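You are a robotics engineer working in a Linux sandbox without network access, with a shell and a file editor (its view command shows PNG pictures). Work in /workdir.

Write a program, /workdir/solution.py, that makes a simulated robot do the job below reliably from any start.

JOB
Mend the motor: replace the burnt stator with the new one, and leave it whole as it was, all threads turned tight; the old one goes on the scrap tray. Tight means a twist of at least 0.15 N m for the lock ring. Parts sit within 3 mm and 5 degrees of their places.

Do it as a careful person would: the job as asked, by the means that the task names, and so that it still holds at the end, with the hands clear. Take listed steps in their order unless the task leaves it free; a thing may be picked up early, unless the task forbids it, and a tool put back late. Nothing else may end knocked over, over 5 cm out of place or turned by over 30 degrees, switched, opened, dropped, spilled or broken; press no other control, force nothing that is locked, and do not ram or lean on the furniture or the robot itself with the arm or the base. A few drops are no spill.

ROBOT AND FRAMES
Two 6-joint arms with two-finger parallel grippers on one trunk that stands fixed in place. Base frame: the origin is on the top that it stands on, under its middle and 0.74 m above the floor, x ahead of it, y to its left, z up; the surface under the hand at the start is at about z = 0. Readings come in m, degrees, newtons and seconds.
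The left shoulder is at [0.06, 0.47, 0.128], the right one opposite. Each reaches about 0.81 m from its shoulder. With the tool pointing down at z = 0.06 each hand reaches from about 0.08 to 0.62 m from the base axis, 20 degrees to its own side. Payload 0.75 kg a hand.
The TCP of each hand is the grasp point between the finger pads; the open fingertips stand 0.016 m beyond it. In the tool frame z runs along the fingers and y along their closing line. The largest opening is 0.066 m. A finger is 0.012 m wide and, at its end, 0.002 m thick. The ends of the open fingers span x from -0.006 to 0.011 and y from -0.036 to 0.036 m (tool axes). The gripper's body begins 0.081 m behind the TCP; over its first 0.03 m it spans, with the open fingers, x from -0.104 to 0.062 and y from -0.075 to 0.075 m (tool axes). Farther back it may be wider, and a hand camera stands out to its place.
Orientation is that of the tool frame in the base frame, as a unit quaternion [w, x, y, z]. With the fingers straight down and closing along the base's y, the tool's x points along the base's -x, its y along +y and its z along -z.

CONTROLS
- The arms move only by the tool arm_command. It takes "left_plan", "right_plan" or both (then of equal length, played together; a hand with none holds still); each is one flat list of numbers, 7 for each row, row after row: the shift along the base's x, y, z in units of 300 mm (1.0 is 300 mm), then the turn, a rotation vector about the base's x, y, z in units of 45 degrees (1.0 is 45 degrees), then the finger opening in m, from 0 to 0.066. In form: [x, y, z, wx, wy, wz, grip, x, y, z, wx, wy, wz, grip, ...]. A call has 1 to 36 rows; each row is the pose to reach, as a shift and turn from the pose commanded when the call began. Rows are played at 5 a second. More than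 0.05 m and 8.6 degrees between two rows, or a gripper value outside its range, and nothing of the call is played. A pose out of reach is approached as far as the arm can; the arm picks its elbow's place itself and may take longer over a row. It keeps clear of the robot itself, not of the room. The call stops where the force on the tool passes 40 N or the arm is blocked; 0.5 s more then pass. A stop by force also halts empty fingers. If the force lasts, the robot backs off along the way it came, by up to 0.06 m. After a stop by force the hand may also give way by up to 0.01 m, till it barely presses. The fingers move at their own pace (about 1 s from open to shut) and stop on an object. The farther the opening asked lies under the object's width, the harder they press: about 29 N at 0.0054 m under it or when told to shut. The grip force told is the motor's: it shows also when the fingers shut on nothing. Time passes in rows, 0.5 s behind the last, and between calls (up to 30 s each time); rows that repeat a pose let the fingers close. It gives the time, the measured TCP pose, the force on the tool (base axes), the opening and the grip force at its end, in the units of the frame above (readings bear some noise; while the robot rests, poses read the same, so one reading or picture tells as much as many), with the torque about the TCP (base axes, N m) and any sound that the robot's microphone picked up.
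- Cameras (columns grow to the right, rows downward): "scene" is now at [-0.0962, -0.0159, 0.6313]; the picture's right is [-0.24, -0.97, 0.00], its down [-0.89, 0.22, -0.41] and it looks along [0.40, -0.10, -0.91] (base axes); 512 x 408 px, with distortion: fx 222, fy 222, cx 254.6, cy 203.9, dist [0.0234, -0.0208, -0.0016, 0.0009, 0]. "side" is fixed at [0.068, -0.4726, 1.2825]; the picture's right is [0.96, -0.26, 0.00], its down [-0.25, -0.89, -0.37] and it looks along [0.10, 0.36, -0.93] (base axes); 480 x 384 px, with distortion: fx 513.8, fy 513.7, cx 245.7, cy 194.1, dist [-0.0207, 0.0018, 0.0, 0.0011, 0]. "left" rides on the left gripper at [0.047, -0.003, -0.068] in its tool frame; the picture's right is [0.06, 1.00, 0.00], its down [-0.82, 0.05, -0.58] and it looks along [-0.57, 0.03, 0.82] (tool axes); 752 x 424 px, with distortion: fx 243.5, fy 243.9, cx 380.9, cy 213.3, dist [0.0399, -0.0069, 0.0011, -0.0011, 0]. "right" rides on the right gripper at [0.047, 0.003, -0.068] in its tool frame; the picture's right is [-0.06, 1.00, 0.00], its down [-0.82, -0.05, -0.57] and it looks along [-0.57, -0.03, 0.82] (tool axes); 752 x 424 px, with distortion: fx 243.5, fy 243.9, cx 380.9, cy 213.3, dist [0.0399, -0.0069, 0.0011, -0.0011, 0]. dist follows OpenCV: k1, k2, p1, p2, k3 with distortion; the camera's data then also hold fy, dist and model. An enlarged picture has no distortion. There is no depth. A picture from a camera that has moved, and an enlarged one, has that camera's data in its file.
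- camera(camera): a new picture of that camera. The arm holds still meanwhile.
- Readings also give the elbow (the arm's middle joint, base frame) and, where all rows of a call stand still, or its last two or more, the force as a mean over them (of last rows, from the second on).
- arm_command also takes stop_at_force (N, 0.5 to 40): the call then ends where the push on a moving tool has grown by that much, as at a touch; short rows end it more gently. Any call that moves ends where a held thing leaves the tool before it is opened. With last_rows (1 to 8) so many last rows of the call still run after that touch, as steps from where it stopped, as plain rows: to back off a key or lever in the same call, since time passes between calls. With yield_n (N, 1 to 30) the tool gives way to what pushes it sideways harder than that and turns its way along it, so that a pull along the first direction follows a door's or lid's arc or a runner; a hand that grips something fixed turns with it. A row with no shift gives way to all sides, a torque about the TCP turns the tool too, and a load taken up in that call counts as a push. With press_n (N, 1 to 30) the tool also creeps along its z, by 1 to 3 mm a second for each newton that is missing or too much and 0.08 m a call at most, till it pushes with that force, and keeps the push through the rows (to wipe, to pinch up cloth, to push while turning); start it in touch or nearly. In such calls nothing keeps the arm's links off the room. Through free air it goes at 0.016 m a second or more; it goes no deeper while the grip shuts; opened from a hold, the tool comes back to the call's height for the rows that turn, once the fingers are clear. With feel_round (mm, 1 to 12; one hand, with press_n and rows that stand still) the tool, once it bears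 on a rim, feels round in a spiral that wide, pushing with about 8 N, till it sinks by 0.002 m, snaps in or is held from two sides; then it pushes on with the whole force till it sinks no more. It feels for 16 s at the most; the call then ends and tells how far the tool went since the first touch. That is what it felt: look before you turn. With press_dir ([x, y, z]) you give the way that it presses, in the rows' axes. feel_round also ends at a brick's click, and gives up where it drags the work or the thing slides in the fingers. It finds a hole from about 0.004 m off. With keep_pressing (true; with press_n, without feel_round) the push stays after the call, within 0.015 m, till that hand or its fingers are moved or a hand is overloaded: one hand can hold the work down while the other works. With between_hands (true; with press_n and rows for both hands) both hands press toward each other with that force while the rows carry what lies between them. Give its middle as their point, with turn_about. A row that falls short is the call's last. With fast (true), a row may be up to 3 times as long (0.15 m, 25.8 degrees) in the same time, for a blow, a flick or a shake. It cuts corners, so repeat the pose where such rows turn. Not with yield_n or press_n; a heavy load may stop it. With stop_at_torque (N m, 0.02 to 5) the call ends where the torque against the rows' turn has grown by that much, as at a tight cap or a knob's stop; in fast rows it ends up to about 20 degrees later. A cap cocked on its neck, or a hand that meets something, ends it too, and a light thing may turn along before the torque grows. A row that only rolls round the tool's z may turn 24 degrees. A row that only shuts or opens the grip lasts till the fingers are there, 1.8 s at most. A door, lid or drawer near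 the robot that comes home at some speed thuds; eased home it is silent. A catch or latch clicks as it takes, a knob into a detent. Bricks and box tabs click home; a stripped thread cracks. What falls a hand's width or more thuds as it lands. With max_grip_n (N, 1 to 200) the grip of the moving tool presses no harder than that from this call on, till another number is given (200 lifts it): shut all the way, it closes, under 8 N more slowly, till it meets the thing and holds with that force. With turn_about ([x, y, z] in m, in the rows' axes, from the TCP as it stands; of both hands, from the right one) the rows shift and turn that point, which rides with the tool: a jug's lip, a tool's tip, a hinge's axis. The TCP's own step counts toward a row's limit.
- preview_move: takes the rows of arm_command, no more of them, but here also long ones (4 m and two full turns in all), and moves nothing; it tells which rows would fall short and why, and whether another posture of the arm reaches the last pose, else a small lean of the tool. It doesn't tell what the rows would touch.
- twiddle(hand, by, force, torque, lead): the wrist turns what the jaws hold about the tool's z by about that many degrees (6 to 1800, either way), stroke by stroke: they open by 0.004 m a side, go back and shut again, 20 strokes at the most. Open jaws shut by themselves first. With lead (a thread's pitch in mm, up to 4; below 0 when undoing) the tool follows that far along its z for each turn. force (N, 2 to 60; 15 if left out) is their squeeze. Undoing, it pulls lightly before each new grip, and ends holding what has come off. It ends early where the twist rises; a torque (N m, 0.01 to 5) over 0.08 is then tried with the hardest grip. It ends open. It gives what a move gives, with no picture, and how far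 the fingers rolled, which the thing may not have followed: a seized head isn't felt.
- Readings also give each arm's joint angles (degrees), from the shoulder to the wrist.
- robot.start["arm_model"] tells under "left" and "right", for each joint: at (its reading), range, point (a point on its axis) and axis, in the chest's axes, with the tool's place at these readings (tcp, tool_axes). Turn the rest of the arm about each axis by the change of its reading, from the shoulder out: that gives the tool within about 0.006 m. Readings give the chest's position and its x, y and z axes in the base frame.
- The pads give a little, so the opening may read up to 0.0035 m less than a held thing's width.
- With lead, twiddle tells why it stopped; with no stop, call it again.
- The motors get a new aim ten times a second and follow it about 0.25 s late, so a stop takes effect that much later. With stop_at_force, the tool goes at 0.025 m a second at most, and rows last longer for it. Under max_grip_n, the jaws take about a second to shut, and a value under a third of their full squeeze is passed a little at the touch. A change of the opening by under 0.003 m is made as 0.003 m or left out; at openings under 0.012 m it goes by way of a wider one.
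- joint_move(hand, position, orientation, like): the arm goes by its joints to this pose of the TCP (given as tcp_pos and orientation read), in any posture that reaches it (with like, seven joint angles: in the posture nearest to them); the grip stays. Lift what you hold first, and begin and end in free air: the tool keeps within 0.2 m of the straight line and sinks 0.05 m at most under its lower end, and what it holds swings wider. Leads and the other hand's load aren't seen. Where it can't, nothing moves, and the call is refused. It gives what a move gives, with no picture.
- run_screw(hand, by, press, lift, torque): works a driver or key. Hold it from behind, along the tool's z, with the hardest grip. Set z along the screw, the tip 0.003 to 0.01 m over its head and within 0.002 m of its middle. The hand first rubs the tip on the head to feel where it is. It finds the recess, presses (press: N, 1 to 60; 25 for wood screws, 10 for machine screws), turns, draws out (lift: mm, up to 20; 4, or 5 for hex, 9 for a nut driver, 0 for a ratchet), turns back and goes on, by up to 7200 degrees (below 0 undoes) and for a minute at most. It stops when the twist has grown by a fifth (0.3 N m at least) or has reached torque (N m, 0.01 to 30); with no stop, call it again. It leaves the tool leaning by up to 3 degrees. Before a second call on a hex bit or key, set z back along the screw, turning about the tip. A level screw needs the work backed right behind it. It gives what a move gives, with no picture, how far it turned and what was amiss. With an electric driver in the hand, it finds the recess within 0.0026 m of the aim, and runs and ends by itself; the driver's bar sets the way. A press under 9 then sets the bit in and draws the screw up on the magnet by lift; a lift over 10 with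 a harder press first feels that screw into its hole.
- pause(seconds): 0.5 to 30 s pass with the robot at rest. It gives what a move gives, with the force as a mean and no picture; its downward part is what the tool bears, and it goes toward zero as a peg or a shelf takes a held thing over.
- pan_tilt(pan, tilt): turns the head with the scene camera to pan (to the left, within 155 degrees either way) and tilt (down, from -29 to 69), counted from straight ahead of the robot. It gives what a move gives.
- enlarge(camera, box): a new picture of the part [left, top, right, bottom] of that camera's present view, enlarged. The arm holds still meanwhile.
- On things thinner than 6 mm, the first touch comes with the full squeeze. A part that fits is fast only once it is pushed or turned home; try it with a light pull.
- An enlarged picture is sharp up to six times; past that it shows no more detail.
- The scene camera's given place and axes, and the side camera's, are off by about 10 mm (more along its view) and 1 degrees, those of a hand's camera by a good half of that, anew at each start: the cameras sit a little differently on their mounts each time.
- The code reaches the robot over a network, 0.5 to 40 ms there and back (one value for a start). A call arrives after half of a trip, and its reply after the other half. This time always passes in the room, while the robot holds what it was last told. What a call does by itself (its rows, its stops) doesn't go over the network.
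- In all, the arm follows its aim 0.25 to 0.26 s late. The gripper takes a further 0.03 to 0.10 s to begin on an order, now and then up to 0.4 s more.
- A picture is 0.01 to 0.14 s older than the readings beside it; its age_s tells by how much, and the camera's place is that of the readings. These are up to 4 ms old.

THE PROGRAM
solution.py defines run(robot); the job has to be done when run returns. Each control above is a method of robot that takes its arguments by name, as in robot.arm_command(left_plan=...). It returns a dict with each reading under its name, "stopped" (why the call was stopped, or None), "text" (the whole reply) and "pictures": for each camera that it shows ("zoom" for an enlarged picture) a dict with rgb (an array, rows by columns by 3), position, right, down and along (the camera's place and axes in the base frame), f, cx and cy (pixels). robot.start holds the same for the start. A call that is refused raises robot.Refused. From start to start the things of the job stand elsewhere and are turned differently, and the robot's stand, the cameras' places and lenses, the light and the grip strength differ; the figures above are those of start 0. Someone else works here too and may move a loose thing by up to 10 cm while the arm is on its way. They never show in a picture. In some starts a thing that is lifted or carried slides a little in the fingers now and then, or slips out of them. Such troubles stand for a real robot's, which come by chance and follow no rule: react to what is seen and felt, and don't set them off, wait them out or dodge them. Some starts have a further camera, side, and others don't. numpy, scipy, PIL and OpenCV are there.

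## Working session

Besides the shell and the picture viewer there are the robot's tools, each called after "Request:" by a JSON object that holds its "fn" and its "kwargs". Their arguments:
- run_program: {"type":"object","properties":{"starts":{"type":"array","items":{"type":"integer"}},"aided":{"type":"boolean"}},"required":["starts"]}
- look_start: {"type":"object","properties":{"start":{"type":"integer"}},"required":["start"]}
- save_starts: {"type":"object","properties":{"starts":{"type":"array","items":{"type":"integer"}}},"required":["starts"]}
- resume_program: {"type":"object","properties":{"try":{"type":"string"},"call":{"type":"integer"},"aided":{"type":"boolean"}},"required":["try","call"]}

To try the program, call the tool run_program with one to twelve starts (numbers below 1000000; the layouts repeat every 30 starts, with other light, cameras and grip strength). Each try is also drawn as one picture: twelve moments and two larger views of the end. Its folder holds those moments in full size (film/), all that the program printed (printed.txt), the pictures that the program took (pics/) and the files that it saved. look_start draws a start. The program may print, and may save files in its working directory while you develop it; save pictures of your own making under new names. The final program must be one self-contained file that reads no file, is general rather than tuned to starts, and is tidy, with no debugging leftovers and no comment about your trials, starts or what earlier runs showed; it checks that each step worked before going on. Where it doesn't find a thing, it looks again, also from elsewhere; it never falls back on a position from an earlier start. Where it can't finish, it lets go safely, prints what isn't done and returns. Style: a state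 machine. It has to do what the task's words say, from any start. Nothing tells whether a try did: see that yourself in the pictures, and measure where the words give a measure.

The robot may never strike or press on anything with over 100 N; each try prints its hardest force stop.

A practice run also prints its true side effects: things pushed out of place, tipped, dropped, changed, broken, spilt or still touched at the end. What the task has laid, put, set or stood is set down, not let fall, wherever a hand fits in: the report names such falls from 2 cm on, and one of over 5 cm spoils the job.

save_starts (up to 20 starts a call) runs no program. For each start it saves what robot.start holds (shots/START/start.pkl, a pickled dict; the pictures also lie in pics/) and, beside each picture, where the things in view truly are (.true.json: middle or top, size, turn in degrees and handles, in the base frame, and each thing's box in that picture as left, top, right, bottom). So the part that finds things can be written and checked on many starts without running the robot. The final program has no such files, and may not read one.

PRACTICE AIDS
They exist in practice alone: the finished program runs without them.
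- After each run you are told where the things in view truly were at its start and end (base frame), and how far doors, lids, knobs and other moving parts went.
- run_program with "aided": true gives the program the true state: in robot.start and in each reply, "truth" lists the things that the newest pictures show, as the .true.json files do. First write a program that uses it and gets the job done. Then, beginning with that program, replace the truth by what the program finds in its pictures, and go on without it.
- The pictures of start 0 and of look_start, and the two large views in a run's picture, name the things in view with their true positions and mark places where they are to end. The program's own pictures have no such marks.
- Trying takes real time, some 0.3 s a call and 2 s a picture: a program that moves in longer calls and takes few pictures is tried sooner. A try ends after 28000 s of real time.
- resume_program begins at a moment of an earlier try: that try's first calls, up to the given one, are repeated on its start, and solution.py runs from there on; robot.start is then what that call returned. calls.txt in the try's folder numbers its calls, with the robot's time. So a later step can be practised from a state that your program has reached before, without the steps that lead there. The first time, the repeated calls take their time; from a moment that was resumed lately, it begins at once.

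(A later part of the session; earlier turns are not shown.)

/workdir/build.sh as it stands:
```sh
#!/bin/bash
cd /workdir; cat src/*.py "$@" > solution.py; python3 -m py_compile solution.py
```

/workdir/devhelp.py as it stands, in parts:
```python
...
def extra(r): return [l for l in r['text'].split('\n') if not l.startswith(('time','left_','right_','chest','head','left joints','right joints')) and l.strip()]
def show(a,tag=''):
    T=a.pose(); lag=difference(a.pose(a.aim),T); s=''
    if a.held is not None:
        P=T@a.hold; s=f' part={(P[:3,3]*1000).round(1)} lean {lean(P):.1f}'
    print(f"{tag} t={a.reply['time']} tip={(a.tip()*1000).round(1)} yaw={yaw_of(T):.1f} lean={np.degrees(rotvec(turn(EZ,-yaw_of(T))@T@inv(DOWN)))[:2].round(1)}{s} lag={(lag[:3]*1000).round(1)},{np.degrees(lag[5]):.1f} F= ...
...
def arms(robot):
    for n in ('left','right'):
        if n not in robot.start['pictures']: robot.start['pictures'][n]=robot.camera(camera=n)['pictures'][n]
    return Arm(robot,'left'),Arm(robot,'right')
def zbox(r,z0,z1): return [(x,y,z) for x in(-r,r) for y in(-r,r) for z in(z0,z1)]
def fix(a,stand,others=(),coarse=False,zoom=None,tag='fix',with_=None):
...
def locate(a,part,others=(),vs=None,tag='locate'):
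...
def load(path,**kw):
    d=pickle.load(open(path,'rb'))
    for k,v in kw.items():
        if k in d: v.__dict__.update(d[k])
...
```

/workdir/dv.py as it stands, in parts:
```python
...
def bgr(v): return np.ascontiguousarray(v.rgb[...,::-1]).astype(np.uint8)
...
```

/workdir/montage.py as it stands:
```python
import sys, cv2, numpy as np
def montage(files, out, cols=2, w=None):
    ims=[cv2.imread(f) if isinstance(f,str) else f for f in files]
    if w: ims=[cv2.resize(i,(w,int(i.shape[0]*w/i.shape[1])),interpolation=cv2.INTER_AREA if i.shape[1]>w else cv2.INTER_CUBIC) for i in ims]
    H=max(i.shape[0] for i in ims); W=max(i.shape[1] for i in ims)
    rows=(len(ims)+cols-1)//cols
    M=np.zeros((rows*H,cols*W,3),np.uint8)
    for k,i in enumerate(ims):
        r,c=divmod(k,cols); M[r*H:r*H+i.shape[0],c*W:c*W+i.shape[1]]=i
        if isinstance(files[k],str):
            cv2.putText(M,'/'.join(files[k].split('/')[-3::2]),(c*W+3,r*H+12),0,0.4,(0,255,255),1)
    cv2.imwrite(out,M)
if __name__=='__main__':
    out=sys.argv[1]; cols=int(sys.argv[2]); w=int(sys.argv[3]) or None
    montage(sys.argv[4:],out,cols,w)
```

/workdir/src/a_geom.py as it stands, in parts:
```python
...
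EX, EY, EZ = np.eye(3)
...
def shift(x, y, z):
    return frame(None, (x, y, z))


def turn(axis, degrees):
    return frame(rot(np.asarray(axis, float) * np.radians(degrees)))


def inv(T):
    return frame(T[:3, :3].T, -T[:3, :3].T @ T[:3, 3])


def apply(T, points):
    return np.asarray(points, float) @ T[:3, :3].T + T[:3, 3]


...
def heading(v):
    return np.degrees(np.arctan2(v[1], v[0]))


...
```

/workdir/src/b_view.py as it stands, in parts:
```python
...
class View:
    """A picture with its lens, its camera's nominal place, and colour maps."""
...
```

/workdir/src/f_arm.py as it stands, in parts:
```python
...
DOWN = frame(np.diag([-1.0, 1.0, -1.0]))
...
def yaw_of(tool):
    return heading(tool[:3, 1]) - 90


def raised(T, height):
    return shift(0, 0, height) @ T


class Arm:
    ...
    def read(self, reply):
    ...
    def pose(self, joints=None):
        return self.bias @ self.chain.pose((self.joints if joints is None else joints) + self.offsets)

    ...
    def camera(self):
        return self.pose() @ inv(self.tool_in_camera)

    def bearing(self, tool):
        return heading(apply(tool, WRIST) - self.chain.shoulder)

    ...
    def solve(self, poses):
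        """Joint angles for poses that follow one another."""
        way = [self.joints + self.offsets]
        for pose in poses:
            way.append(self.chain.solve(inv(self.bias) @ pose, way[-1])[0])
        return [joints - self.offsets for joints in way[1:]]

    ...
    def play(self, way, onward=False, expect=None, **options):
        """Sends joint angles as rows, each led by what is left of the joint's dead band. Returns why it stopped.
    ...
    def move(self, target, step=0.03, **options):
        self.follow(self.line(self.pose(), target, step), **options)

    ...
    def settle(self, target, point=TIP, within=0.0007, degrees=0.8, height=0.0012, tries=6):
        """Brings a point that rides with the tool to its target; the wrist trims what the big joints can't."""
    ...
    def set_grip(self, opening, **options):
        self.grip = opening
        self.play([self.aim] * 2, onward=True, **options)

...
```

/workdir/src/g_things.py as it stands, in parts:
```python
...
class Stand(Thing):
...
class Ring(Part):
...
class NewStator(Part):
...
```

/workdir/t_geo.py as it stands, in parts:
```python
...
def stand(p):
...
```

View /workdir/runs/024_start19/pics/686_zoom.png

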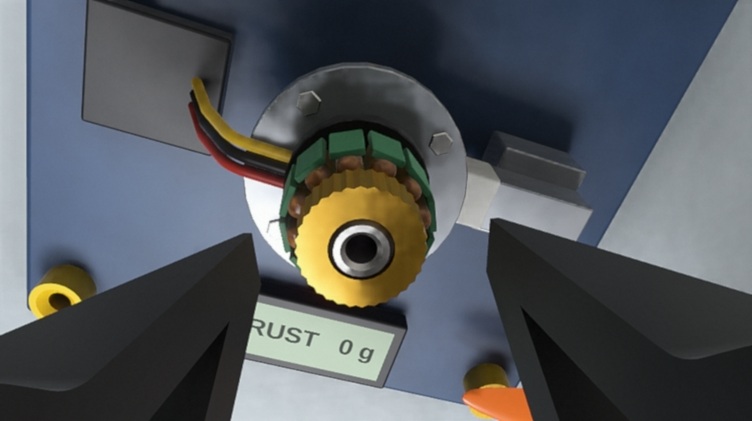

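```bash
cd /workdir && cat > e.py <<'EOF'


def run(robot):
    l,a=arms(robot); stand=Stand(); part=NewStator(); ring=Ring(); load('/workdir/runs/023_start19/state.pkl',left=l,right=a,stand=stand,spare=part,ring=ring); a.read(robot.start); a.held=ring
    a.aim=a.before=a.joints; a.slack=np.zeros(6)
    S=stand.pose; c=S[:3,3]; P=np.array([.002,0,.016])
    a.set_grip(.04); a.held=None; show(a,'open')
    def axial(z,yaw): return shift(*(c+z*EZ))@turn(EZ,yaw)@DOWN@shift(*-P)
    b=a.bearing(a.pose()); ring.pose=raised(S,.0772)
    def look():
        vs=fix(a,stand,[part,ring],zoom=zbox(.025,.05,.09)); locate(a,ring,vs=vs)
    def truth():
        r=robot.camera(camera='right'); return [(t['name'][:5],t['centre'],t['yaw']) for t in r['truth'] if t['name'] in('lock ring','thrust stand')] if isinstance(r['truth'],list) else r['truth']
    print(truth())
    for stroke in range(2):
        z=ring.pose[2,3]+.0015
        a.move(axial(z+.012,yaw_of(a.pose())),.01); look(); a.move(axial(z+.012,b+20)); look(); z=ring.pose[2,3]+.0015; T=axial(z,b+20); a.move(T,.005); print(a.settle(T,P,.0004,height=.0008))
        a.set_grip(0); a.held,a.hold=ring,inv(a.pose())@ring.pose; show(a,'grip'); T=a.pose(); M=shift(*c); print(truth())
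        for k in range(1,13):
            a.play(a.solve([M@turn(EZ,-3*k)@inv(M)@T])*3,True); show(a,f'{3*k}'); print('   ',truth())
        a.set_grip(.04); a.held=None; show(a,'open'); print(truth())
EOF
./build.sh devhelp.py e.py
```

```text
(no output)
```

Request:
{"fn": "resume_program", "kwargs": {"try": "024_start19", "call": 638, "aided": true}}

```text
start 19: the program ran to its end; ended at 659 s after 86 calls; force stops 0; side effects: none; picture: runs/025_start19/film.png
truly, at the start (base frame, m): thrust stand middle [0.227, -0.067, 0.043], turned -73.0 degrees; new stator middle [0.285, 0.229, 0.012], turned -95.0 degrees; lock ring middle [0.227, -0.067, 0.08], turned -73.0 degrees; propeller rotor middle [0.227, -0.067, 0.087], turned -73.0 degrees; wire guard middle [0.227, -0.067, 0.085], turned -73.0 degrees; burnt stator middle [0.227, -0.067, 0.069], turned -73.0 degrees; scrap tray top [0.293, -0.324, 0.004], turned -94.0 degrees; motor leaflet middle [0.503, -0.083, 0.133], turned -96.0 degrees; spares tray middle [0.285, 0.229, 0.007], turned -95.0 degrees; scrap tray middle [0.293, -0.324, 0.014], turned -94.0 degrees
truly, at the end (base frame, m): thrust stand middle [0.22, -0.072, 0.043], turned -74.0 degrees; new stator middle [0.219, -0.072, 0.069], turned -139.0 degrees; lock ring middle [0.22, -0.072, 0.08], turned -15.0 degrees; propeller rotor middle [0.199, -0.227, 0.027], turned -74.0 degrees; wire guard middle [0.47, -0.455, 0.073], turned -135.0 degrees; burnt stator middle [0.292, -0.325, 0.012], turned -73.0 degrees; scrap tray top [0.292, -0.324, 0.004], turned -94.0 degrees; spares tray middle [0.285, 0.229, 0.007], turned -95.0 degrees; scrap tray middle [0.292, -0.324, 0.014], turned -94.0 degrees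; motor leaflet middle [0.524, -0.093, 0.133], turned -90.0 degrees
an 0.1 lag=[-0.1  0.5 -0.1],-0.3 F=[-0.1 -3.2 -2.6] T=[0.12 0.07 0.15] w=0.0224 gf=32.8 
    [('thrus', [0.22, -0.072, 0.043], -74.0), ('lock ', [0.22, -0.072, 0.08], -8.0)]
15 t=649.9 tip=[226.9 -68.6  77.6] yaw=73.0 lean=[-1.1  0.3] part=[227.  -67.9  77.3] lean 0.3 lag=[ 0.   0.9 -0.2],-0.3 F=[-0.7 -2.8 -3.5] T=[0.14 0.08 0.08] w=0.0224 gf=32.9 
    [('thrus', [0.22, -0.072, 0.043], -74.0), ('lock ', [0.22, -0.072, 0.08], -8.0)]
18 t=651.0 tip=[226.7 -68.8  77.6] yaw=69.9 lean=[-1.1  0.3] part=[226.9 -68.1  77.3] lean 0.3 lag=[ 0.2  1.1 -0.2],-0.2 F=[-0.8 -3.2 -3.1] T=[0.12 0.09 0.15] w=0.022 gf=33.3 
    [('thrus', [0.22, -0.072, 0.043], -74.0), ('lock ', [0.22, -0.072, 0.08], -8.0)]
21 t=652.2 tip=[226.5 -69.4  77.7] yaw=67.1 lean=[-1.3  0.4] part=[226.7 -68.7  77.3] lean 0.5 lag=[ 0.4  1.6 -0.3],-0.4 F=[-1.  -2.9 -4.4] T=[0.11 0.08 0.23] w=0.022 gf=32.5 
    [('thrus', [0.22, -0.072, 0.043], -74.0), ('lock ', [0.22, -0.072, 0.08], -8.0)]
24 t=653.3 tip=[226.5 -69.3  77.7] yaw=64.4 lean=[-1.3  0.3] part=[226.7 -68.6  77.4] lean 0.5 lag=[ 0.5  1.5 -0.4],-0.7 F=[-0.3 -2.4 -1.7] T=[-0.01  0.15  0.28] w=0.022 gf=33.1 
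    [('thrus', [0.22, -0.072, 0.043], -74.0), ('lock ', [0.22, -0.072, 0.08], -10.0)]
27 t=654.5 tip=[226.2 -69.5  77.8] yaw=61.6 lean=[-1.5  0.4] part=[226.5 -68.8  77.5] lean 0.6 lag=[ 0.7  1.7 -0.4],-0.9 F=[-1.8 -6.9 -5.2] T=[0.26 0.12 0.27] w=0.022 gf=32.9 
    [('thrus', [0.22, -0.072, 0.043], -74.0), ('lock ', [0.22, -0.072, 0.08], -11.0)]
30 t=655.6 tip=[226.3 -69.3  77.7] yaw=58.5 lean=[-1.6  0.3] part=[226.6 -68.7  77.4] lean 0.7 lag=[ 0.6  1.6 -0.4],-0.8 F=[-0.3 -2.9 -0.3] T=[0.17 0.26 0.32] w=0.0224 gf=33.1 
    [('thrus', [0.22, -0.072, 0.043], -74.0), ('lock ', [0.22, -0.072, 0.08], -14.0)]
33 t=656.8 tip=[226.1 -69.6  77.9] yaw=55.8 lean=[-1.6  0.4] part=[226.4 -69.   77.6] lean 0.8 lag=[ 0.8  1.8 -0.5],-1.0 F=[-2.8 -6.5 -4.4] T=[0.18 0.07 0.3 ] w=0.0224 gf=33.1 
    [('thrus', [0.22, -0.072, 0.043], -74.0), ('lock ', [0.22, -0.072, 0.08], -15.0)]
36 t=657.9 tip=[226.2 -69.2  78. ] yaw=52.5 lean=[-1.7  0.2] part=[226.6 -68.6  77.7] lean 0.8 lag=[ 0.7  1.5 -0.6],-0.8 F=[-1.6 -6.4 -4. ] T=[0.18 0.11 0.35] w=0.0224 gf=32.6 
    [('thrus', [0.22, -0.072, 0.043], -74.0), ('lock ', [0.22, -0.072, 0.08], -15.0)]
open t=659.1 tip=[226.5 -68.4  79.6] yaw=52.0 lean=[-1.7  0.1] lag=[ 0.4  0.7 -2.3],-0.3 F=[-0.5 -2.2 -2.2] T=[0.08 0.01 0.06] w=0.0395 gf=0.1 
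[('thrus', [0.22, -0.072, 0.043], -74.0), ('lock ', [0.22, -0.072, 0.08], -15.0)]
```

```bash
cd /workdir && sed -e "s/\[('thrus', \[0.22, -0.072, 0.043\], -74.0), //" runs/025_start19/printed.txt | awk '/^    \(/{printf "%s\n",$0;next}{printf "\n%s",$0}' | grep -v '^$' | sed -e 's/part=[^]]*] lean [0-9.]*//' -e 's/t=[0-9.]* //' | cut -c1-230
```

```text
open tip=[227.6 -67.5  79.8] yaw=37.9 lean=[-1.9  1.9] lag=[0.8 0.3 0.1],0.4 F=[-0.2 -2.6  0.8] T=[-0.06 -0.08  0.06] w=0.0403 gf=0.1 
('lock ', [0.22, -0.072, 0.081], 23.0)]
fix share 0.91 doubt 0.09 corr [-1.4  0.2  0.1] [0.3  0.33 0.  ]
locate lock ring share 0.86 doubt 0.26 at [227.  -67.   77.2] moved [ 0. -0.  0.] lean 0.2 yaw -73.0 turn None
fix share 0.91 doubt 0.10 corr [ 0.4 -0.4 -0.3] [-0.23  0.    0.08]
locate lock ring share 0.88 doubt 0.29 at [226.9 -66.9  77. ] moved [-0.1  0.1 -0.2] lean 0.5 yaw -73.0 turn None
False
grip tip=[226.7 -67.7  77.9] yaw=87.5 lean=[ 0.3 -0. ]  lag=[0.2 0.1 0.5],0.1 F=[-3.6 -4.6 -0.1] T=[ 0.07 -0.2   0.05] w=0.0224 gf=32.6 
('lock ', [0.22, -0.072, 0.081], 23.0)]
3 tip=[226.8 -67.7  78. ] yaw=84.7 lean=[0.3 0. ]  lag=[-0.1 -0.  -0.1],-0.2 F=[-1.7 -3.3  1.9] T=[-0.05 -0.17  0.08] w=0.0224 gf=33.5     ('lock ', [0.22, -0.072, 0.081], 20.0)]
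6 tip=[226.8 -67.6  78. ] yaw=81.9 lean=[0.3 0. ]  lag=[-0.1 -0.  -0.1],-0.4 F=[-0.6  0.6  2.2] T=[-0.16 -0.09  0.1 ] w=0.0224 gf=33.5     ('lock ', [0.22, -0.072, 0.081], 17.0)]
9 tip=[226.8 -67.8  77.9] yaw=78.8 lean=[0.3 0.1]  lag=[-0.2  0.1  0. ],-0.3 F=[-2.4 -3.3  3.2] T=[-0.09 -0.11  0.14] w=0.0224 gf=33.0     ('lock ', [0.22, -0.072, 0.081], 14.0)]
12 tip=[226.8 -67.7  77.9] yaw=75.3 lean=[0.3 0.1]  lag=[-0.2  0.1 -0. ],0.2 F=[-0.6 -1.9  4. ] T=[-0.08  0.23  0.14] w=0.0224 gf=32.8     ('lock ', [0.22, -0.072, 0.081], 10.0)]
15 tip=[226.8 -67.6  77.8] yaw=72.1 lean=[0.2 0.1]  lag=[-0.3  0.   0.1],0.4 F=[-2.2 -5.7 -0.7] T=[0.15 0.1  0.14] w=0.0224 gf=32.6     ('lock ', [0.22, -0.072, 0.081], 7.0)]
18 tip=[226.8 -67.7  77.8] yaw=69.2 lean=[0.2 0.1]  lag=[-0.3  0.1  0.1],0.3 F=[-0.3 -1.4  3.9] T=[-0.15  0.16  0.16] w=0.0224 gf=33.1     ('lock ', [0.22, -0.072, 0.081], 4.0)]
21 tip=[226.9 -67.7  77.8] yaw=66.5 lean=[0.1 0.1]  lag=[-0.3  0.1  0.1],-0.0 F=[-2.5 -5.8  0.5] T=[0.14 0.07 0.19] w=0.0224 gf=32.5     ('lock ', [0.22, -0.072, 0.08], 2.0)]
24 tip=[226.7 -67.7  77.8] yaw=63.2 lean=[-0.   0.2]  lag=[-0.2  0.2  0.1],0.3 F=[-2.  -4.8  2.2] T=[0.13 0.09 0.18] w=0.0224 gf=33.2     ('lock ', [0.22, -0.072, 0.08], -2.0)]
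27 tip=[227.  -67.7  77.7] yaw=60.5 lean=[-0.1  0.2]  lag=[-0.5  0.1  0.2],-0.0 F=[-1.6 -4.7  2.4] T=[-0.07  0.11  0.19] w=0.0224 gf=33.1     ('lock ', [0.22, -0.072, 0.08], -4.0)]
30 tip=[227.  -67.8  77.7] yaw=57.5 lean=[-0.2  0.2]  lag=[-0.5  0.2  0.2],-0.0 F=[-2.8 -5.3  2.7] T=[0.04 0.19 0.19] w=0.0224 gf=33.1     ('lock ', [0.22, -0.072, 0.08], -7.0)]
33 tip=[227.4 -67.2  77.6] yaw=54.4 lean=[-0.2 -0. ]  lag=[-0.9 -0.3  0.2],0.0 F=[-0.5 -2.5  2.5] T=[-0.04  0.14  0.22] w=0.0224 gf=32.3     ('lock ', [0.22, -0.072, 0.08], -7.0)]
36 tip=[227.2 -67.6  77.6] yaw=51.6 lean=[-0.3  0.1]  lag=[-0.7  0.1  0.3],-0.1 F=[-2.3 -4.9  0.6] T=[ 0.04 -0.1   0.24] w=0.0224 gf=33.2     ('lock ', [0.22, -0.072, 0.08], -7.0)]
open tip=[227.6 -67.8  77.3] yaw=50.9 lean=[-0.4  0.1] lag=[-1.2  0.3  0.6],0.5 F=[-2.5 -4.5 -0.3] T=[0.08 0.   0.03] w=0.0395 gf=0.1 
('lock ', [0.22, -0.072, 0.08], -7.0)]
fix share 0.91 doubt 0.08 corr [-0.2  0.2  0.2] [ 0.15  0.03 -0.04]
locate lock ring share 0.92 doubt 0.27 at [227.1 -66.9  77. ] moved [ 0.2 -0.  -0. ] lean 0.0 yaw -73.0 turn None
fix share 0.94 doubt 0.10 corr [ 0.3 -0.3 -0. ] [-0.22  0.   -0.06]
locate lock ring share 0.86 doubt 0.29 at [226.9 -66.9  77.1] moved [-0.2 -0.   0. ] lean 0.6 yaw -73.0 turn None
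False
grip tip=[226.9 -67.6  77.4] yaw=87.7 lean=[-0.4  0.1]  lag=[0.1 0.1 1. ],-0.2 F=[2.4 7.7 0.6] T=[-0.09  0.23 -0.04] w=0.0224 gf=33.0 
('lock ', [0.22, -0.072, 0.08], -7.0)]
3 tip=[226.9 -68.   77.4] yaw=85.6 lean=[-0.6  0.2]  lag=[ 0.1  0.3 -0. ],-0.9 F=[ 3.6  5.7 -0.8] T=[-0.09  0.18  0.26] w=0.0224 gf=32.8     ('lock ', [0.22, -0.072, 0.08], -8.0)]
6 tip=[226.9 -68.1  77.5] yaw=82.1 lean=[-0.8  0.2]  lag=[ 0.1  0.4 -0.2],-0.4 F=[ 1.8  0.1 -3.3] T=[0.11 0.03 0.2 ] w=0.0224 gf=33.2     ('lock ', [0.22, -0.072, 0.08], -8.0)]
9 tip=[227.  -68.5  77.5] yaw=78.9 lean=[-0.9  0.3]  lag=[-0.   0.8 -0.1],-0.2 F=[ 1.  -1.4 -2.1] T=[0.13 0.14 0.12] w=0.0224 gf=33.1     ('lock ', [0.22, -0.072, 0.08], -8.0)]
12 tip=[227.1 -68.2  77.5] yaw=76.0 lean=[-1.   0.1]  lag=[-0.1  0.5 -0.1],-0.3 F=[-0.1 -3.2 -2.6] T=[0.12 0.07 0.15] w=0.0224 gf=32.8     ('lock ', [0.22, -0.072, 0.08], -8.0)]
15 tip=[226.9 -68.6  77.6] yaw=73.0 lean=[-1.1  0.3]  lag=[ 0.   0.9 -0.2],-0.3 F=[-0.7 -2.8 -3.5] T=[0.14 0.08 0.08] w=0.0224 gf=32.9     ('lock ', [0.22, -0.072, 0.08], -8.0)]
18 tip=[226.7 -68.8  77.6] yaw=69.9 lean=[-1.1  0.3]  lag=[ 0.2  1.1 -0.2],-0.2 F=[-0.8 -3.2 -3.1] T=[0.12 0.09 0.15] w=0.022 gf=33.3     ('lock ', [0.22, -0.072, 0.08], -8.0)]
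21 tip=[226.5 -69.4  77.7] yaw=67.1 lean=[-1.3  0.4]  lag=[ 0.4  1.6 -0.3],-0.4 F=[-1.  -2.9 -4.4] T=[0.11 0.08 0.23] w=0.022 gf=32.5     ('lock ', [0.22, -0.072, 0.08], -8.0)]
24 tip=[226.5 -69.3  77.7] yaw=64.4 lean=[-1.3  0.3]  lag=[ 0.5  1.5 -0.4],-0.7 F=[-0.3 -2.4 -1.7] T=[-0.01  0.15  0.28] w=0.022 gf=33.1     ('lock ', [0.22, -0.072, 0.08], -10.0)]
27 tip=[226.2 -69.5  77.8] yaw=61.6 lean=[-1.5  0.4]  lag=[ 0.7  1.7 -0.4],-0.9 F=[-1.8 -6.9 -5.2] T=[0.26 0.12 0.27] w=0.022 gf=32.9     ('lock ', [0.22, -0.072, 0.08], -11.0)]
30 tip=[226.3 -69.3  77.7] yaw=58.5 lean=[-1.6  0.3]  lag=[ 0.6  1.6 -0.4],-0.8 F=[-0.3 -2.9 -0.3] T=[0.17 0.26 0.32] w=0.0224 gf=33.1     ('lock ', [0.22, -0.072, 0.08], -14.0)]
33 tip=[226.1 -69.6  77.9] yaw=55.8 lean=[-1.6  0.4]  lag=[ 0.8  1.8 -0.5],-1.0 F=[-2.8 -6.5 -4.4] T=[0.18 0.07 0.3 ] w=0.0224 gf=33.1     ('lock ', [0.22, -0.072, 0.08], -15.0)]
36 tip=[226.2 -69.2  78. ] yaw=52.5 lean=[-1.7  0.2]  lag=[ 0.7  1.5 -0.6],-0.8 F=[-1.6 -6.4 -4. ] T=[0.18 0.11 0.35] w=0.0224 gf=32.6     ('lock ', [0.22, -0.072, 0.08], -15.0)]
open tip=[226.5 -68.4  79.6] yaw=52.0 lean=[-1.7  0.1] lag=[ 0.4  0.7 -2.3],-0.3 F=[-0.5 -2.2 -2.2] T=[0.08 0.01 0.06] w=0.0395 gf=0.1 
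('lock ', [0.22, -0.072, 0.08], -15.0)]
```

```bash
cd /workdir && tail -2 runs/025_start19/calls.txt; cat > e.py <<'EOF'


def run(robot):
    l,a=arms(robot); stand=Stand(); part=NewStator(); ring=Ring(); load('/workdir/runs/023_start19/state.pkl',left=l,right=a,stand=stand,spare=part,ring=ring); a.read(robot.start); a.held=None
    a.aim=a.before=a.joints; a.slack=np.zeros(6); a.grip=.04
    S=stand.pose; c=S[:3,3]; P=np.array([.002,0,.016])
    def axial(z,yaw): return shift(*(c+z*EZ))@turn(EZ,yaw)@DOWN@shift(*-P)
    b=a.bearing(a.pose()); ring.pose=raised(S,.0772)
    def look():
        vs=fix(a,stand,[part,ring],zoom=zbox(.025,.05,.09)); locate(a,ring,vs=vs)
    def truth():
        r=robot.camera(camera='right'); return [(t['yaw']) for t in r['truth'] if t['name'] in('lock ring','thrust stand')]
    for dz,y0,step,n in ((.001,20,3,24),(.004,60,3,24),(.002,-60,3,24)):
        z=ring.pose[2,3]+dz
        a.move(axial(z+.012,yaw_of(a.pose())),.01); a.move(axial(z+.012,b+y0+12))
        s=''
        for k in range(1,5):
            a.play(a.solve([axial(z+.012,b+y0+12-3*k)])*3,True); s+=f' {a.torque[2]:.2f}'
        print('free',s)
        look(); z=ring.pose[2,3]+dz; T=axial(z,b+y0); a.move(T,.005); print(a.settle(T,P,.0004,height=.0008))
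        a.set_grip(0); show(a,'grip'); T=a.pose(); M=shift(*c); print(truth())
        for k in range(1,n+1):
            a.play(a.solve([M@turn(EZ,-step*k)@inv(M)@T])*3,True); e=(apply(a.pose(),P)-c)*1000
            print(f'{step*k:3d} Tz {a.torque[2]:5.2f} w {a.opening} at {e.round(1)} F {a.force} lag {np.degrees(a.aim-a.joints)[5]:.2f}',truth() if k%4==0 else '',*extra(a.reply))
        a.set_grip(.04); show(a,'open'); print(truth())
EOF
./build.sh devhelp.py e.py
```

```text
723 659.1 s arm_command
724 659.1 s camera
```

Request:
{"fn": "resume_program", "kwargs": {"try": "025_start19", "call": 723, "aided": true}}

```text
start 19: the program ran to its end; ended at 795 s after 146 calls; force stops 0; side effects: none; picture: runs/026_start19/film.png
truly, at the start (base frame, m): thrust stand middle [0.227, -0.067, 0.043], turned -73.0 degrees; new stator middle [0.285, 0.229, 0.012], turned -95.0 degrees; lock ring middle [0.227, -0.067, 0.08], turned -73.0 degrees; propeller rotor middle [0.227, -0.067, 0.087], turned -73.0 degrees; wire guard middle [0.227, -0.067, 0.085], turned -73.0 degrees; burnt stator middle [0.227, -0.067, 0.069], turned -73.0 degrees; scrap tray top [0.293, -0.324, 0.004], turned -94.0 degrees; motor leaflet middle [0.503, -0.083, 0.133], turned -96.0 degrees; spares tray middle [0.285, 0.229, 0.007], turned -95.0 degrees; scrap tray middle [0.293, -0.324, 0.014], turned -94.0 degrees
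truly, at the end (base frame, m): thrust stand middle [0.22, -0.072, 0.043], turned -74.0 degrees; new stator middle [0.219, -0.072, 0.069], turned -140.0 degrees; lock ring middle [0.22, -0.072, 0.08], turned -23.0 degrees; propeller rotor middle [0.199, -0.227, 0.027], turned -74.0 degrees; wire guard middle [0.47, -0.455, 0.073], turned -135.0 degrees; burnt stator middle [0.292, -0.325, 0.012], turned -73.0 degrees; scrap tray top [0.292, -0.324, 0.004], turned -94.0 degrees; spares tray middle [0.285, 0.229, 0.007], turned -95.0 degrees; scrap tray middle [0.292, -0.324, 0.014], turned -94.0 degrees; motor leaflet middle [0.524, -0.093, 0.133], turned -90.0 degrees
4  7.3 81.4] F [ 4.4  3.8 -0.4] lag -0.52 [-74.0, -21.0]
open t=749.2 tip=[230.4 -63.6  81.4] yaw=55.7 lean=[-1.5  0.2] lag=[-3.  -3.4 -0.2],0.6 F=[2.  2.4 0.7] T=[-0.07 -0.04  0.02] w=0.0399 gf=0.0 
[-74.0, -21.0]
free  0.06 0.05 0.07 0.06
fix share 0.84 doubt 0.11 corr [-0.9  0.8 -0.2] [0.44 0.19 0.05]
locate lock ring share 0.87 doubt 0.27 at [227.1 -67.   77.1] moved [0.2 0.  0.1] lean 0.1 yaw -73.0 turn None
False
grip t=766.4 tip=[226.4 -66.8  79. ] yaw=8.5 lean=[0.2 0. ] lag=[ 0.1 -0.3  0.4],-0.2 F=[1.1 2.  4.5] T=[-0.15  0.1  -0.04] w=0.0224 gf=32.9 
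[-74.0, -21.0]
  3 Tz  0.21 w 0.0224 at [ 0.   0.3 79. ] F [1.5 1.9 5.8] lag 0.80 
  6 Tz  0.18 w 0.0224 at [ 0.7  0.3 79. ] F [2.6 3.9 1.8] lag 0.28 
  9 Tz  0.09 w 0.0224 at [ 0.6  0.3 79. ] F [ 2.1  2.9 -0.2] lag 0.39 
 12 Tz  0.19 w 0.022 at [ 0.4  0.4 79. ] F [ 1.6  3.2 -0.1] lag 0.40 [-74.0, -21.0]
 15 Tz  0.31 w 0.022 at [ 0.8  0.2 79. ] F [2.4 3.5 1.4] lag 0.30 
 18 Tz  0.31 w 0.022 at [ 0.6 -0.  78.7] F [2.4 4.7 0.7] lag 0.80 
 21 Tz  0.34 w 0.0224 at [ 0.5 -0.2 78.7] F [ 1.3  2.2 -0.9] lag 0.91 
 24 Tz  0.32 w 0.0224 at [ 0.4 -0.2 78.8] F [2.1 1.8 0.3] lag 0.63 [-74.0, -21.0]
 27 Tz  0.31 w 0.0224 at [ 0.7 -0.3 78.8] F [3.6 2.4 2.1] lag 0.35 
 30 Tz  0.24 w 0.0224 at [ 0.2 -0.2 78.7] F [2.8 1.6 0.2] lag 0.23 
 33 Tz  0.19 w 0.0224 at [-0.1 -0.2 79. ] F [3.3 4.  0.1] lag 0.14 
 36 Tz  0.15 w 0.0224 at [-0.5 -0.1 79. ] F [ 2.   1.9 -1.1] lag 0.17 [-74.0, -22.0]
 39 Tz  0.14 w 0.0224 at [ 0.  -0.4 79. ] F [0.4 2.1 1.3] lag -0.23 
 42 Tz  0.14 w 0.022 at [ 0.1 -0.4 78.9] F [ 0.2 -1.3  0.1] lag -0.14 
 45 Tz  0.25 w 0.022 at [-0.3 -0.3 79. ] F [ 0.  -1.  -2.2] lag 0.18 
 48 Tz  0.28 w 0.022 at [-0.5 -0.1 78.7] F [ 0.7 -0.5 -1.6] lag -0.27 [-74.0, -22.0]
 51 Tz  0.35 w 0.022 at [-0.7  0.  78.7] F [ 1.8  1.9 -1.9] lag -0.10 
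 54 Tz  0.36 w 0.0224 at [-0.7  0.1 78.7] F [ 1.3  0.5 -1.3] lag 0.15 
 57 Tz  0.27 w 0.0224 at [-0.8  0.3 78.7] F [ 1.1  3.4 -1.2] lag 0.37 
 60 Tz  0.25 w 0.0224 at [-0.9  0.2 78.8] F [ 1.7  1.4 -1.6] lag -0.11 [-74.0, -23.0]
 63 Tz  0.21 w 0.0224 at [-0.6  0.  79. ] F [ 0.1 -3.6 -5.5] lag -0.20 
 66 Tz  0.16 w 0.0224 at [-0.6 -0.3 79. ] F [0.5 1.9 0.4] lag -0.38 
 69 Tz  0.13 w 0.0224 at [-0.7 -0.3 79.2] F [-1.2 -3.6 -3.6] lag -0.58 
 72 Tz  0.11 w 0.0224 at [-0.6 -0.6 79.1] F [-0.8 -3.1 -5.5] lag -0.26 [-74.0, -23.0]
open t=794.8 tip=[226.  -68.7  79.4] yaw=-63.0 lean=[ 0.4 -2. ] lag=[ 1.3  1.8 -0.4],-0.5 F=[-0.3 -5.  -0.7] T=[0.09 0.04 0.06] w=0.0403 gf=0.0 
[-74.0, -23.0]
```

```bash
cd /workdir && cut -c1-200 runs/026_start19/printed.txt
```

```text
free  0.09 0.05 0.09 0.02
fix share 0.93 doubt 0.10 corr [-0.9 -0.1 -0.1] [0.02 0.33 0.06]
locate lock ring share 0.88 doubt 0.30 at [226.9 -66.8  76.6] moved [-0.1  0.2 -0.6] lean 0.3 yaw -73.0 turn None
True
grip t=674.0 tip=[227.  -67.5  77.8] yaw=88.3 lean=[ 0.1 -0.2] lag=[ 0.  -0.1 -0.2],-0.1 F=[-2.3 -6.7 -0.1] T=[0.12 0.01 0.03] w=0.022 gf=32.8 
[-74.0, -15.0]
  3 Tz  0.42 w 0.0224 at [-0.1  0.3 77.8] F [-3.1 -7.7  0.4] lag 0.78 
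  6 Tz  0.33 w 0.0224 at [ 0.   0.5 77.9] F [-2.4 -8.3  0.6] lag 0.38 
  9 Tz  0.31 w 0.0224 at [ 0.2  1.  77.8] F [-2.1 -6.8 -0.6] lag 0.07 
 12 Tz  0.22 w 0.0224 at [ 0.3  1.  77.9] F [-1.4 -4.6 -1.1] lag -0.04 [-74.0, -16.0]
 15 Tz  0.28 w 0.0224 at [ 0.4  1.1 78. ] F [-1.8 -0.3  0.2] lag -0.23 
 18 Tz  0.16 w 0.0224 at [ 0.6  1.2 78. ] F [-2.3 -4.9  0.8] lag -0.25 
 21 Tz  0.15 w 0.0224 at [ 0.8  1.4 78. ] F [-0.8 -5.1 -0.2] lag -0.56 
 24 Tz  0.06 w 0.0224 at [ 1.2  1.8 77.9] F [-0.8 -1.8  0.9] lag -0.48 [-74.0, -16.0]
 27 Tz  0.19 w 0.022 at [ 1.4  2.1 78. ] F [-0.1 -3.6  0.9] lag 0.23 
 30 Tz  0.27 w 0.022 at [ 1.7  2.3 77.9] F [-0.7 -4.2 -0.5] lag -0.26 
 33 Tz  0.37 w 0.022 at [ 1.7  1.7 77.9] F [-1.  -4.5 -0.5] lag -0.00 
 36 Tz  0.38 w 0.0224 at [ 2.   2.  77.9] F [ 1.2 -0.2  1.2] lag 0.42 [-74.0, -17.0]
 39 Tz  0.35 w 0.0224 at [ 1.7  1.7 78.1] F [ 0.8 -0.5  2.1] lag -0.11 
 42 Tz  0.22 w 0.0224 at [ 2.   1.6 78.1] F [1.7 0.9 4.4] lag -0.50 
 45 Tz  0.24 w 0.0224 at [ 2.   1.2 78. ] F [-1.7 -4.3  0.9] lag -0.33 
 48 Tz  0.23 w 0.0224 at [ 2.2  1.1 78. ] F [-1.2 -2.5 -0.4] lag -0.23 [-74.0, -17.0]
 51 Tz  0.20 w 0.0224 at [ 2.2  1.  77.8] F [-0.9 -5.   0.1] lag -0.41 
 54 Tz  0.11 w 0.0224 at [ 2.2  0.7 77.8] F [-0.1 -1.9  2.2] lag -0.62 
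 57 Tz  0.13 w 0.022 at [ 3.   1.2 77.9] F [ 0.5 -0.3  1.8] lag -0.96 
 60 Tz  0.24 w 0.022 at [ 2.6  0.8 78. ] F [-0.9 -4.9 -0.6] lag -0.63 [-74.0, -17.0]
 63 Tz  0.27 w 0.022 at [ 3.2  0.9 78. ] F [ 0.5 -1.7  0.4] lag -0.45 
 66 Tz  0.35 w 0.0224 at [ 3.1  0.5 78.1] F [-1.2 -2.9  0.5] lag -0.04 
 69 Tz  0.36 w 0.0224 at [ 2.9  0.2 78. ] F [-0.6 -3.1 -0.2] lag -0.54 
 72 Tz  0.28 w 0.0224 at [ 2.5 -0.  78.1] F [0.9 0.2 1.2] lag -0.55 [-74.0, -18.0]
open t=702.3 tip=[229.5 -67.4  78. ] yaw=16.2 lean=[-1.5 -0.8] lag=[-2.7 -0.1 -0.2],0.1 F=[2.5 1.6 1.8] T=[-0.06  0.08  0.02] w=0.0395 gf=0.1 
[-74.0, -18.0]
free  0.10 0.06 0.05 0.06
fix share 0.86 doubt 0.11 corr [ 0.4 -0.   0.1] [-0.08 -0.22  0.  ]
locate lock ring share 0.82 doubt 0.29 at [226.9 -67.   77.1] moved [-0.1 -0.2  0.5] lean 0.2 yaw -73.0 turn None
True
grip t=720.9 tip=[226.8 -66.8  81.2] yaw=-231.8 lean=[-0.   0.1] lag=[ 0.5 -0.6 -0.1],-0.0 F=[-1.1 -5.   0.6] T=[ 0.05 -0.06 -0.08] w=0.0224 gf=33.6 
[-74.0, -18.0]
  3 Tz  0.14 w 0.0224 at [-0.9  1.  81.3] F [-1.1 -8.2  0. ] lag 0.08 
  6 Tz  0.07 w 0.0224 at [-1.   1.4 81.3] F [-1.4 -4.3  0. ] lag 0.06 
  9 Tz  0.21 w 0.022 at [-1.1  1.7 81.3] F [-0.9 -6.   1.2] lag 0.04 
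 12 Tz  0.23 w 0.022 at [-1.2  2.  81.3] F [-1.4 -5.5 -0.1] lag 0.12 [-74.0, -18.0]
 15 Tz  0.32 w 0.022 at [-1.1  2.5 81.3] F [ 0.3 -3.4  0.7] lag 0.51 
 18 Tz  0.32 w 0.0224 at [-1.   3.  81.3] F [ 0.5 -3.3  0.1] lag 0.60 
 21 Tz  0.33 w 0.0224 at [-1.1  3.7 81.2] F [ 1.3 -0.4  0.4] lag 0.49 
 24 Tz  0.28 w 0.0224 at [-0.7  3.4 81.2] F [-1.3 -5.1 -0.3] lag 0.45 [-74.0, -19.0]
 27 Tz  0.24 w 0.0224 at [-0.4  3.3 81.3] F [-0.7 -1.5  1.9] lag -0.07 
 30 Tz  0.18 w 0.0224 at [-0.2  2.9 81.2] F [-1.  -6.5  0.1] lag -0.39 
 33 Tz  0.16 w 0.0224 at [-0.   3.3 81.2] F [1.1 0.4 1.5] lag -0.13 
 36 Tz  0.11 w 0.022 at [ 0.2  2.7 81.3] F [-1.5 -5.9  0. ] lag -0.32 [-74.0, -19.0]
 39 Tz  0.16 w 0.022 at [ 0.6  3.2 81.2] F [-0.2 -1.8 -0.1] lag -0.24 
 42 Tz  0.13 w 0.022 at [ 0.8  3.6 81.3] F [-1.3 -3.2  0. ] lag -0.69 
 45 Tz  0.40 w 0.022 at [ 0.7  4.  81.2] F [-0.1 -3.2 -0.4] lag -0.39 
 48 Tz  0.40 w 0.022 at [ 1.1  4.4 81.2] F [ 1.1 -0.7 -0.3] lag -0.32 [-74.0, -20.0]
 51 Tz  0.40 w 0.0224 at [ 1.6  4.8 81.1] F [ 0.6 -1.8  1. ] lag -0.55 
 54 Tz  0.36 w 0.0224 at [ 2.   5.3 81.1] F [ 0.5  0.1 -0.3] lag -0.18 
 57 Tz  0.29 w 0.0224 at [ 2.5  5.7 81.3] F [0.1 0.1 0.1] lag -0.59 
 60 Tz  0.14 w 0.022 at [ 3.2  6.1 81.4] F [2.2 3.2 0.4] lag -0.83 [-74.0, -20.0]
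 63 Tz  0.29 w 0.022 at [ 3.9  6.5 81.3] F [ 1.5  1.7 -0.4] lag -0.63 
 66 Tz  0.30 w 0.0217 at [ 4.8  6.8 81.3] F [3.8 4.6 0.1] lag -0.96 
 69 Tz  0.39 w 0.0217 at [ 5.   7.2 81.3] F [2.9 4.5 0.3] lag -0.67 
 72 Tz  0.36 w 0.0217 at [ 5.4  7.3 81.4] F [ 4.4  3.8 -0.4] lag -0.52 [-74.0, -21.0]
open t=749.2 tip=[230.4 -63.6  81.4] yaw=55.7 lean=[-1.5  0.2] lag=[-3.  -3.4 -0.2],0.6 F=[2.  2.4 0.7] T=[-0.07 -0.04  0.02] w=0.0399 gf=0.0 
[-74.0, -21.0]
free  0.06 0.05 0.07 0.06
fix share 0.84 doubt 0.11 corr [-0.9  0.8 -0.2] [0.44 0.19 0.05]
locate lock ring share 0.87 doubt 0.27 at [227.1 -67.   77.1] moved [0.2 0.  0.1] lean 0.1 yaw -73.0 turn None
False
grip t=766.4 tip=[226.4 -66.8  79. ] yaw=8.5 lean=[0.2 0. ] lag=[ 0.1 -0.3  0.4],-0.2 F=[1.1 2.  4.5] T=[-0.15  0.1  -0.04] w=0.0224 gf=32.9 
[-74.0, -21.0]
  3 Tz  0.21 w 0.0224 at [ 0.   0.3 79. ] F [1.5 1.9 5.8] lag 0.80 
  6 Tz  0.18 w 0.0224 at [ 0.7  0.3 79. ] F [2.6 3.9 1.8] lag 0.28 
  9 Tz  0.09 w 0.0224 at [ 0.6  0.3 79. ] F [ 2.1  2.9 -0.2] lag 0.39 
 12 Tz  0.19 w 0.022 at [ 0.4  0.4 79. ] F [ 1.6  3.2 -0.1] lag 0.40 [-74.0, -21.0]
 15 Tz  0.31 w 0.022 at [ 0.8  0.2 79. ] F [2.4 3.5 1.4] lag 0.30 
 18 Tz  0.31 w 0.022 at [ 0.6 -0.  78.7] F [2.4 4.7 0.7] lag 0.80 
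 21 Tz  0.34 w 0.0224 at [ 0.5 -0.2 78.7] F [ 1.3  2.2 -0.9] lag 0.91 
 24 Tz  0.32 w 0.0224 at [ 0.4 -0.2 78.8] F [2.1 1.8 0.3] lag 0.63 [-74.0, -21.0]
 27 Tz  0.31 w 0.0224 at [ 0.7 -0.3 78.8] F [3.6 2.4 2.1] lag 0.35 
 30 Tz  0.24 w 0.0224 at [ 0.2 -0.2 78.7] F [2.8 1.6 0.2] lag 0.23 
 33 Tz  0.19 w 0.0224 at [-0.1 -0.2 79. ] F [3.3 4.  0.1] lag 0.14 
 36 Tz  0.15 w 0.0224 at [-0.5 -0.1 79. ] F [ 2.   1.9 -1.1] lag 0.17 [-74.0, -22.0]
 39 Tz  0.14 w 0.0224 at [ 0.  -0.4 79. ] F [0.4 2.1 1.3] lag -0.23 
 42 Tz  0.14 w 0.022 at [ 0.1 -0.4 78.9] F [ 0.2 -1.3  0.1] lag -0.14 
 45 Tz  0.25 w 0.022 at [-0.3 -0.3 79. ] F [ 0.  -1.  -2.2] lag 0.18 
 48 Tz  0.28 w 0.022 at [-0.5 -0.1 78.7] F [ 0.7 -0.5 -1.6] lag -0.27 [-74.0, -22.0]
 51 Tz  0.35 w 0.022 at [-0.7  0.  78.7] F [ 1.8  1.9 -1.9] lag -0.10 
 54 Tz  0.36 w 0.0224 at [-0.7  0.1 78.7] F [ 1.3  0.5 -1.3] lag 0.15 
 57 Tz  0.27 w 0.0224 at [-0.8  0.3 78.7] F [ 1.1  3.4 -1.2] lag 0.37 
 60 Tz  0.25 w 0.0224 at [-0.9  0.2 78.8] F [ 1.7  1.4 -1.6] lag -0.11 [-74.0, -23.0]
 63 Tz  0.21 w 0.0224 at [-0.6  0.  79. ] F [ 0.1 -3.6 -5.5] lag -0.20 
 66 Tz  0.16 w 0.0224 at [-0.6 -0.3 79. ] F [0.5 1.9 0.4] lag -0.38 
 69 Tz  0.13 w 0.0224 at [-0.7 -0.3 79.2] F [-1.2 -3.6 -3.6] lag -0.58 
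 72 Tz  0.11 w 0.0224 at [-0.6 -0.6 79.1] F [-0.8 -3.1 -5.5] lag -0.26 [-74.0, -23.0]
open t=794.8 tip=[226.  -68.7  79.4] yaw=-63.0 lean=[ 0.4 -2. ] lag=[ 1.3  1.8 -0.4],-0.5 F=[-0.3 -5.  -0.7] T=[0.09 0.04 0.06] w=0.0403 gf=0.0 
[-74.0, -23.0]
```

```bash
cd /workdir && python3 - <<'EOF'
from dv import *
ims=[bgr(View(pickle.load(open(f'shots/{i}/start.pkl','rb'))['pictures']['scene'])) for i in range(20)]
ims=[cv2.resize(im[:330],None,fx=.78,fy=.78,interpolation=cv2.INTER_AREA) for im in ims]
cv2.imwrite('v/a.png',np.vstack([np.hstack(ims[r*4:r*4+4]) for r in range(5)]))
for i in range(20):
    T={t['name']:t for t in json.load(open(f'shots/{i}/pics/000_scene.true.json'))['things'] if 'centre' in t}
    s=pickle.load(open(f'shots/{i}/start.pkl','rb'))
    print(i,' '.join(f"{n[:6]} {T[n]['centre'][0]:.3f},{T[n]['centre'][1]:6.3f},{T[n]['yaw']:4.0f}" if n in T else n+' -' for n in ('thrust stand','motor leaflet','scrap tray','spares tray')),set(T)-{'thrust stand','motor leaflet','scrap tray','spares tray','new stator','lock ring','propeller rotor','wire guard','burnt stator'},s['head pan, tilt'],np.round(s['chest position'],3), np.round(heading(s['chest axes'][0]),1))
print(s['arm_model']['right']['range'],s['arm_model']['left']['range'])
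EOF
```

```text
0 thrust 0.205, 0.009, -43 motor  0.544, 0.072, -84 scrap  0.316,-0.287, -76 spares 0.314, 0.251, -85 set() [-13.9, 65.9] [-0.     0.     0.128] 0.0
1 thrust 0.255,-0.013,-128 motor  0.544, 0.068, -86 scrap  0.297,-0.264, -81 spares 0.308, 0.231, -76 set() [-14.1, 58.8] [0.    0.    0.128] 0.0
2 thrust 0.260, 0.059, -76 motor  0.566,-0.033, -96 scrap  0.313,-0.227, -74 spares 0.365, 0.297, -54 set() [-2.3, 59.5] [-0.    -0.     0.128] 0.0
3 thrust 0.198, 0.006, -94 motor  0.458, 0.126, -89 scrap  0.219,-0.198, -89 spares 0.184, 0.227, -78 set() [-8.5, 64.8] [-0.     0.     0.128] 0.0
4 thrust 0.197,-0.001, -83 motor  0.528, 0.026, -79 scrap  0.275,-0.260,-110 spares 0.301, 0.214, -96 set() [-8.4, 64.4] [-0.    -0.     0.128] 0.0
5 thrust 0.194,-0.050,-103 motor  0.465,-0.042, -82 scrap  0.217,-0.336, -71 spares 0.226, 0.239, -58 set() [-10.0, 58.0] [-0.    -0.     0.128] 0.0
6 thrust 0.204,-0.094,-100 motor  0.476,-0.152, -92 scrap  0.262,-0.297, -84 spares 0.347, 0.223, -73 set() [-11.7, 63.5] [-0.    -0.     0.128] 0.0
7 thrust 0.192, 0.038, -82 motor  0.530, 0.089, -87 scrap  0.317,-0.202,-107 spares 0.284, 0.249, -75 set() [-2.2, 62.8] [-0.     0.     0.128] 0.0
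8 thrust 0.243,-0.026,-114 motor  0.539, 0.035, -83 scrap  0.367,-0.334, -83 spares 0.295, 0.237, -72 set() [1.2, 57.6] [ 0.    -0.     0.128] 0.0
9 thrust 0.221,-0.063,-103 motor  0.484,-0.070, -87 scrap  0.250,-0.290,-124 spares 0.255, 0.213, -96 set() [-9.9, 68.8] [ 0.    -0.     0.128] 0.0
10 thrust 0.260, 0.037, -93 motor  0.516,-0.086, -93 scrap  0.287,-0.206, -98 spares 0.275, 0.280,-125 set() [11.0, 58.4] [-0.     0.     0.128] 0.0
11 thrust 0.285,-0.005,-140 motor  0.554,-0.074, -89 scrap  0.278,-0.267, -51 spares 0.352, 0.252, -65 set() [-6.6, 57.2] [ 0.    -0.     0.128] 0.0
12 thrust 0.196, 0.067,-110 motor  0.466, 0.085, -91 scrap  0.212,-0.177, -86 spares 0.247, 0.282, -76 set() [5.5, 62.4] [-0.    -0.     0.128] 0.0
13 thrust 0.306,-0.054,-102 motor  0.558,-0.030, -87 scrap  0.288,-0.309, -73 spares 0.343, 0.178,-109 set() [-5.9, 57.9] [ 0.    -0.     0.128] 0.0
14 thrust 0.263, 0.073,-122 motor  0.542, 0.094, -95 scrap  0.380,-0.225,-102 spares 0.337, 0.332,-109 set() [4.0, 58.4] [-0.    -0.     0.128] 0.0
15 thrust 0.250,-0.041, -58 motor  0.549,-0.009, -86 scrap  0.263,-0.338,-119 spares 0.305, 0.226,-104 set() [-10.6, 58.0] [ 0.    -0.     0.128] 0.0
16 thrust 0.202, 0.023,-115 motor  0.464, 0.005, -88 scrap  0.168,-0.249,-122 spares 0.240, 0.258, -98 set() [-6.8, 62.6] [-0.    -0.     0.128] 0.0
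17 thrust 0.290,-0.036,-142 motor  0.564, 0.057, -89 scrap  0.443,-0.311,-106 spares 0.330, 0.230,-110 set() [-10.2, 53.4] [-0.    -0.     0.128] 0.0
18 thrust 0.260, 0.052, -42 motor  0.585, 0.072, -81 scrap  0.358,-0.233,-105 spares 0.340, 0.321,-115 set() [0.8, 58.6] [ 0.    -0.     0.128] 0.0
19 thrust 0.227,-0.067, -73 motor  0.503,-0.083, -96 scrap  0.293,-0.324, -94 spares 0.285, 0.229, -95 set() [-6.7, 62.3] [0.    0.    0.128] 0.0
[[-175.0, 175.0], [-104.0, 70.0], [0.0, 0.0], [2.0, 178.0], [-175.0, 175.0], [-105.0, 126.0], [-175.0, 175.0]] [[-175.0, 175.0], [-104.0, 70.0], [0.0, 0.0], [2.0, 178.0], [-175.0, 175.0], [-105.0, 126.0], [-175.0, 175.0]]
```

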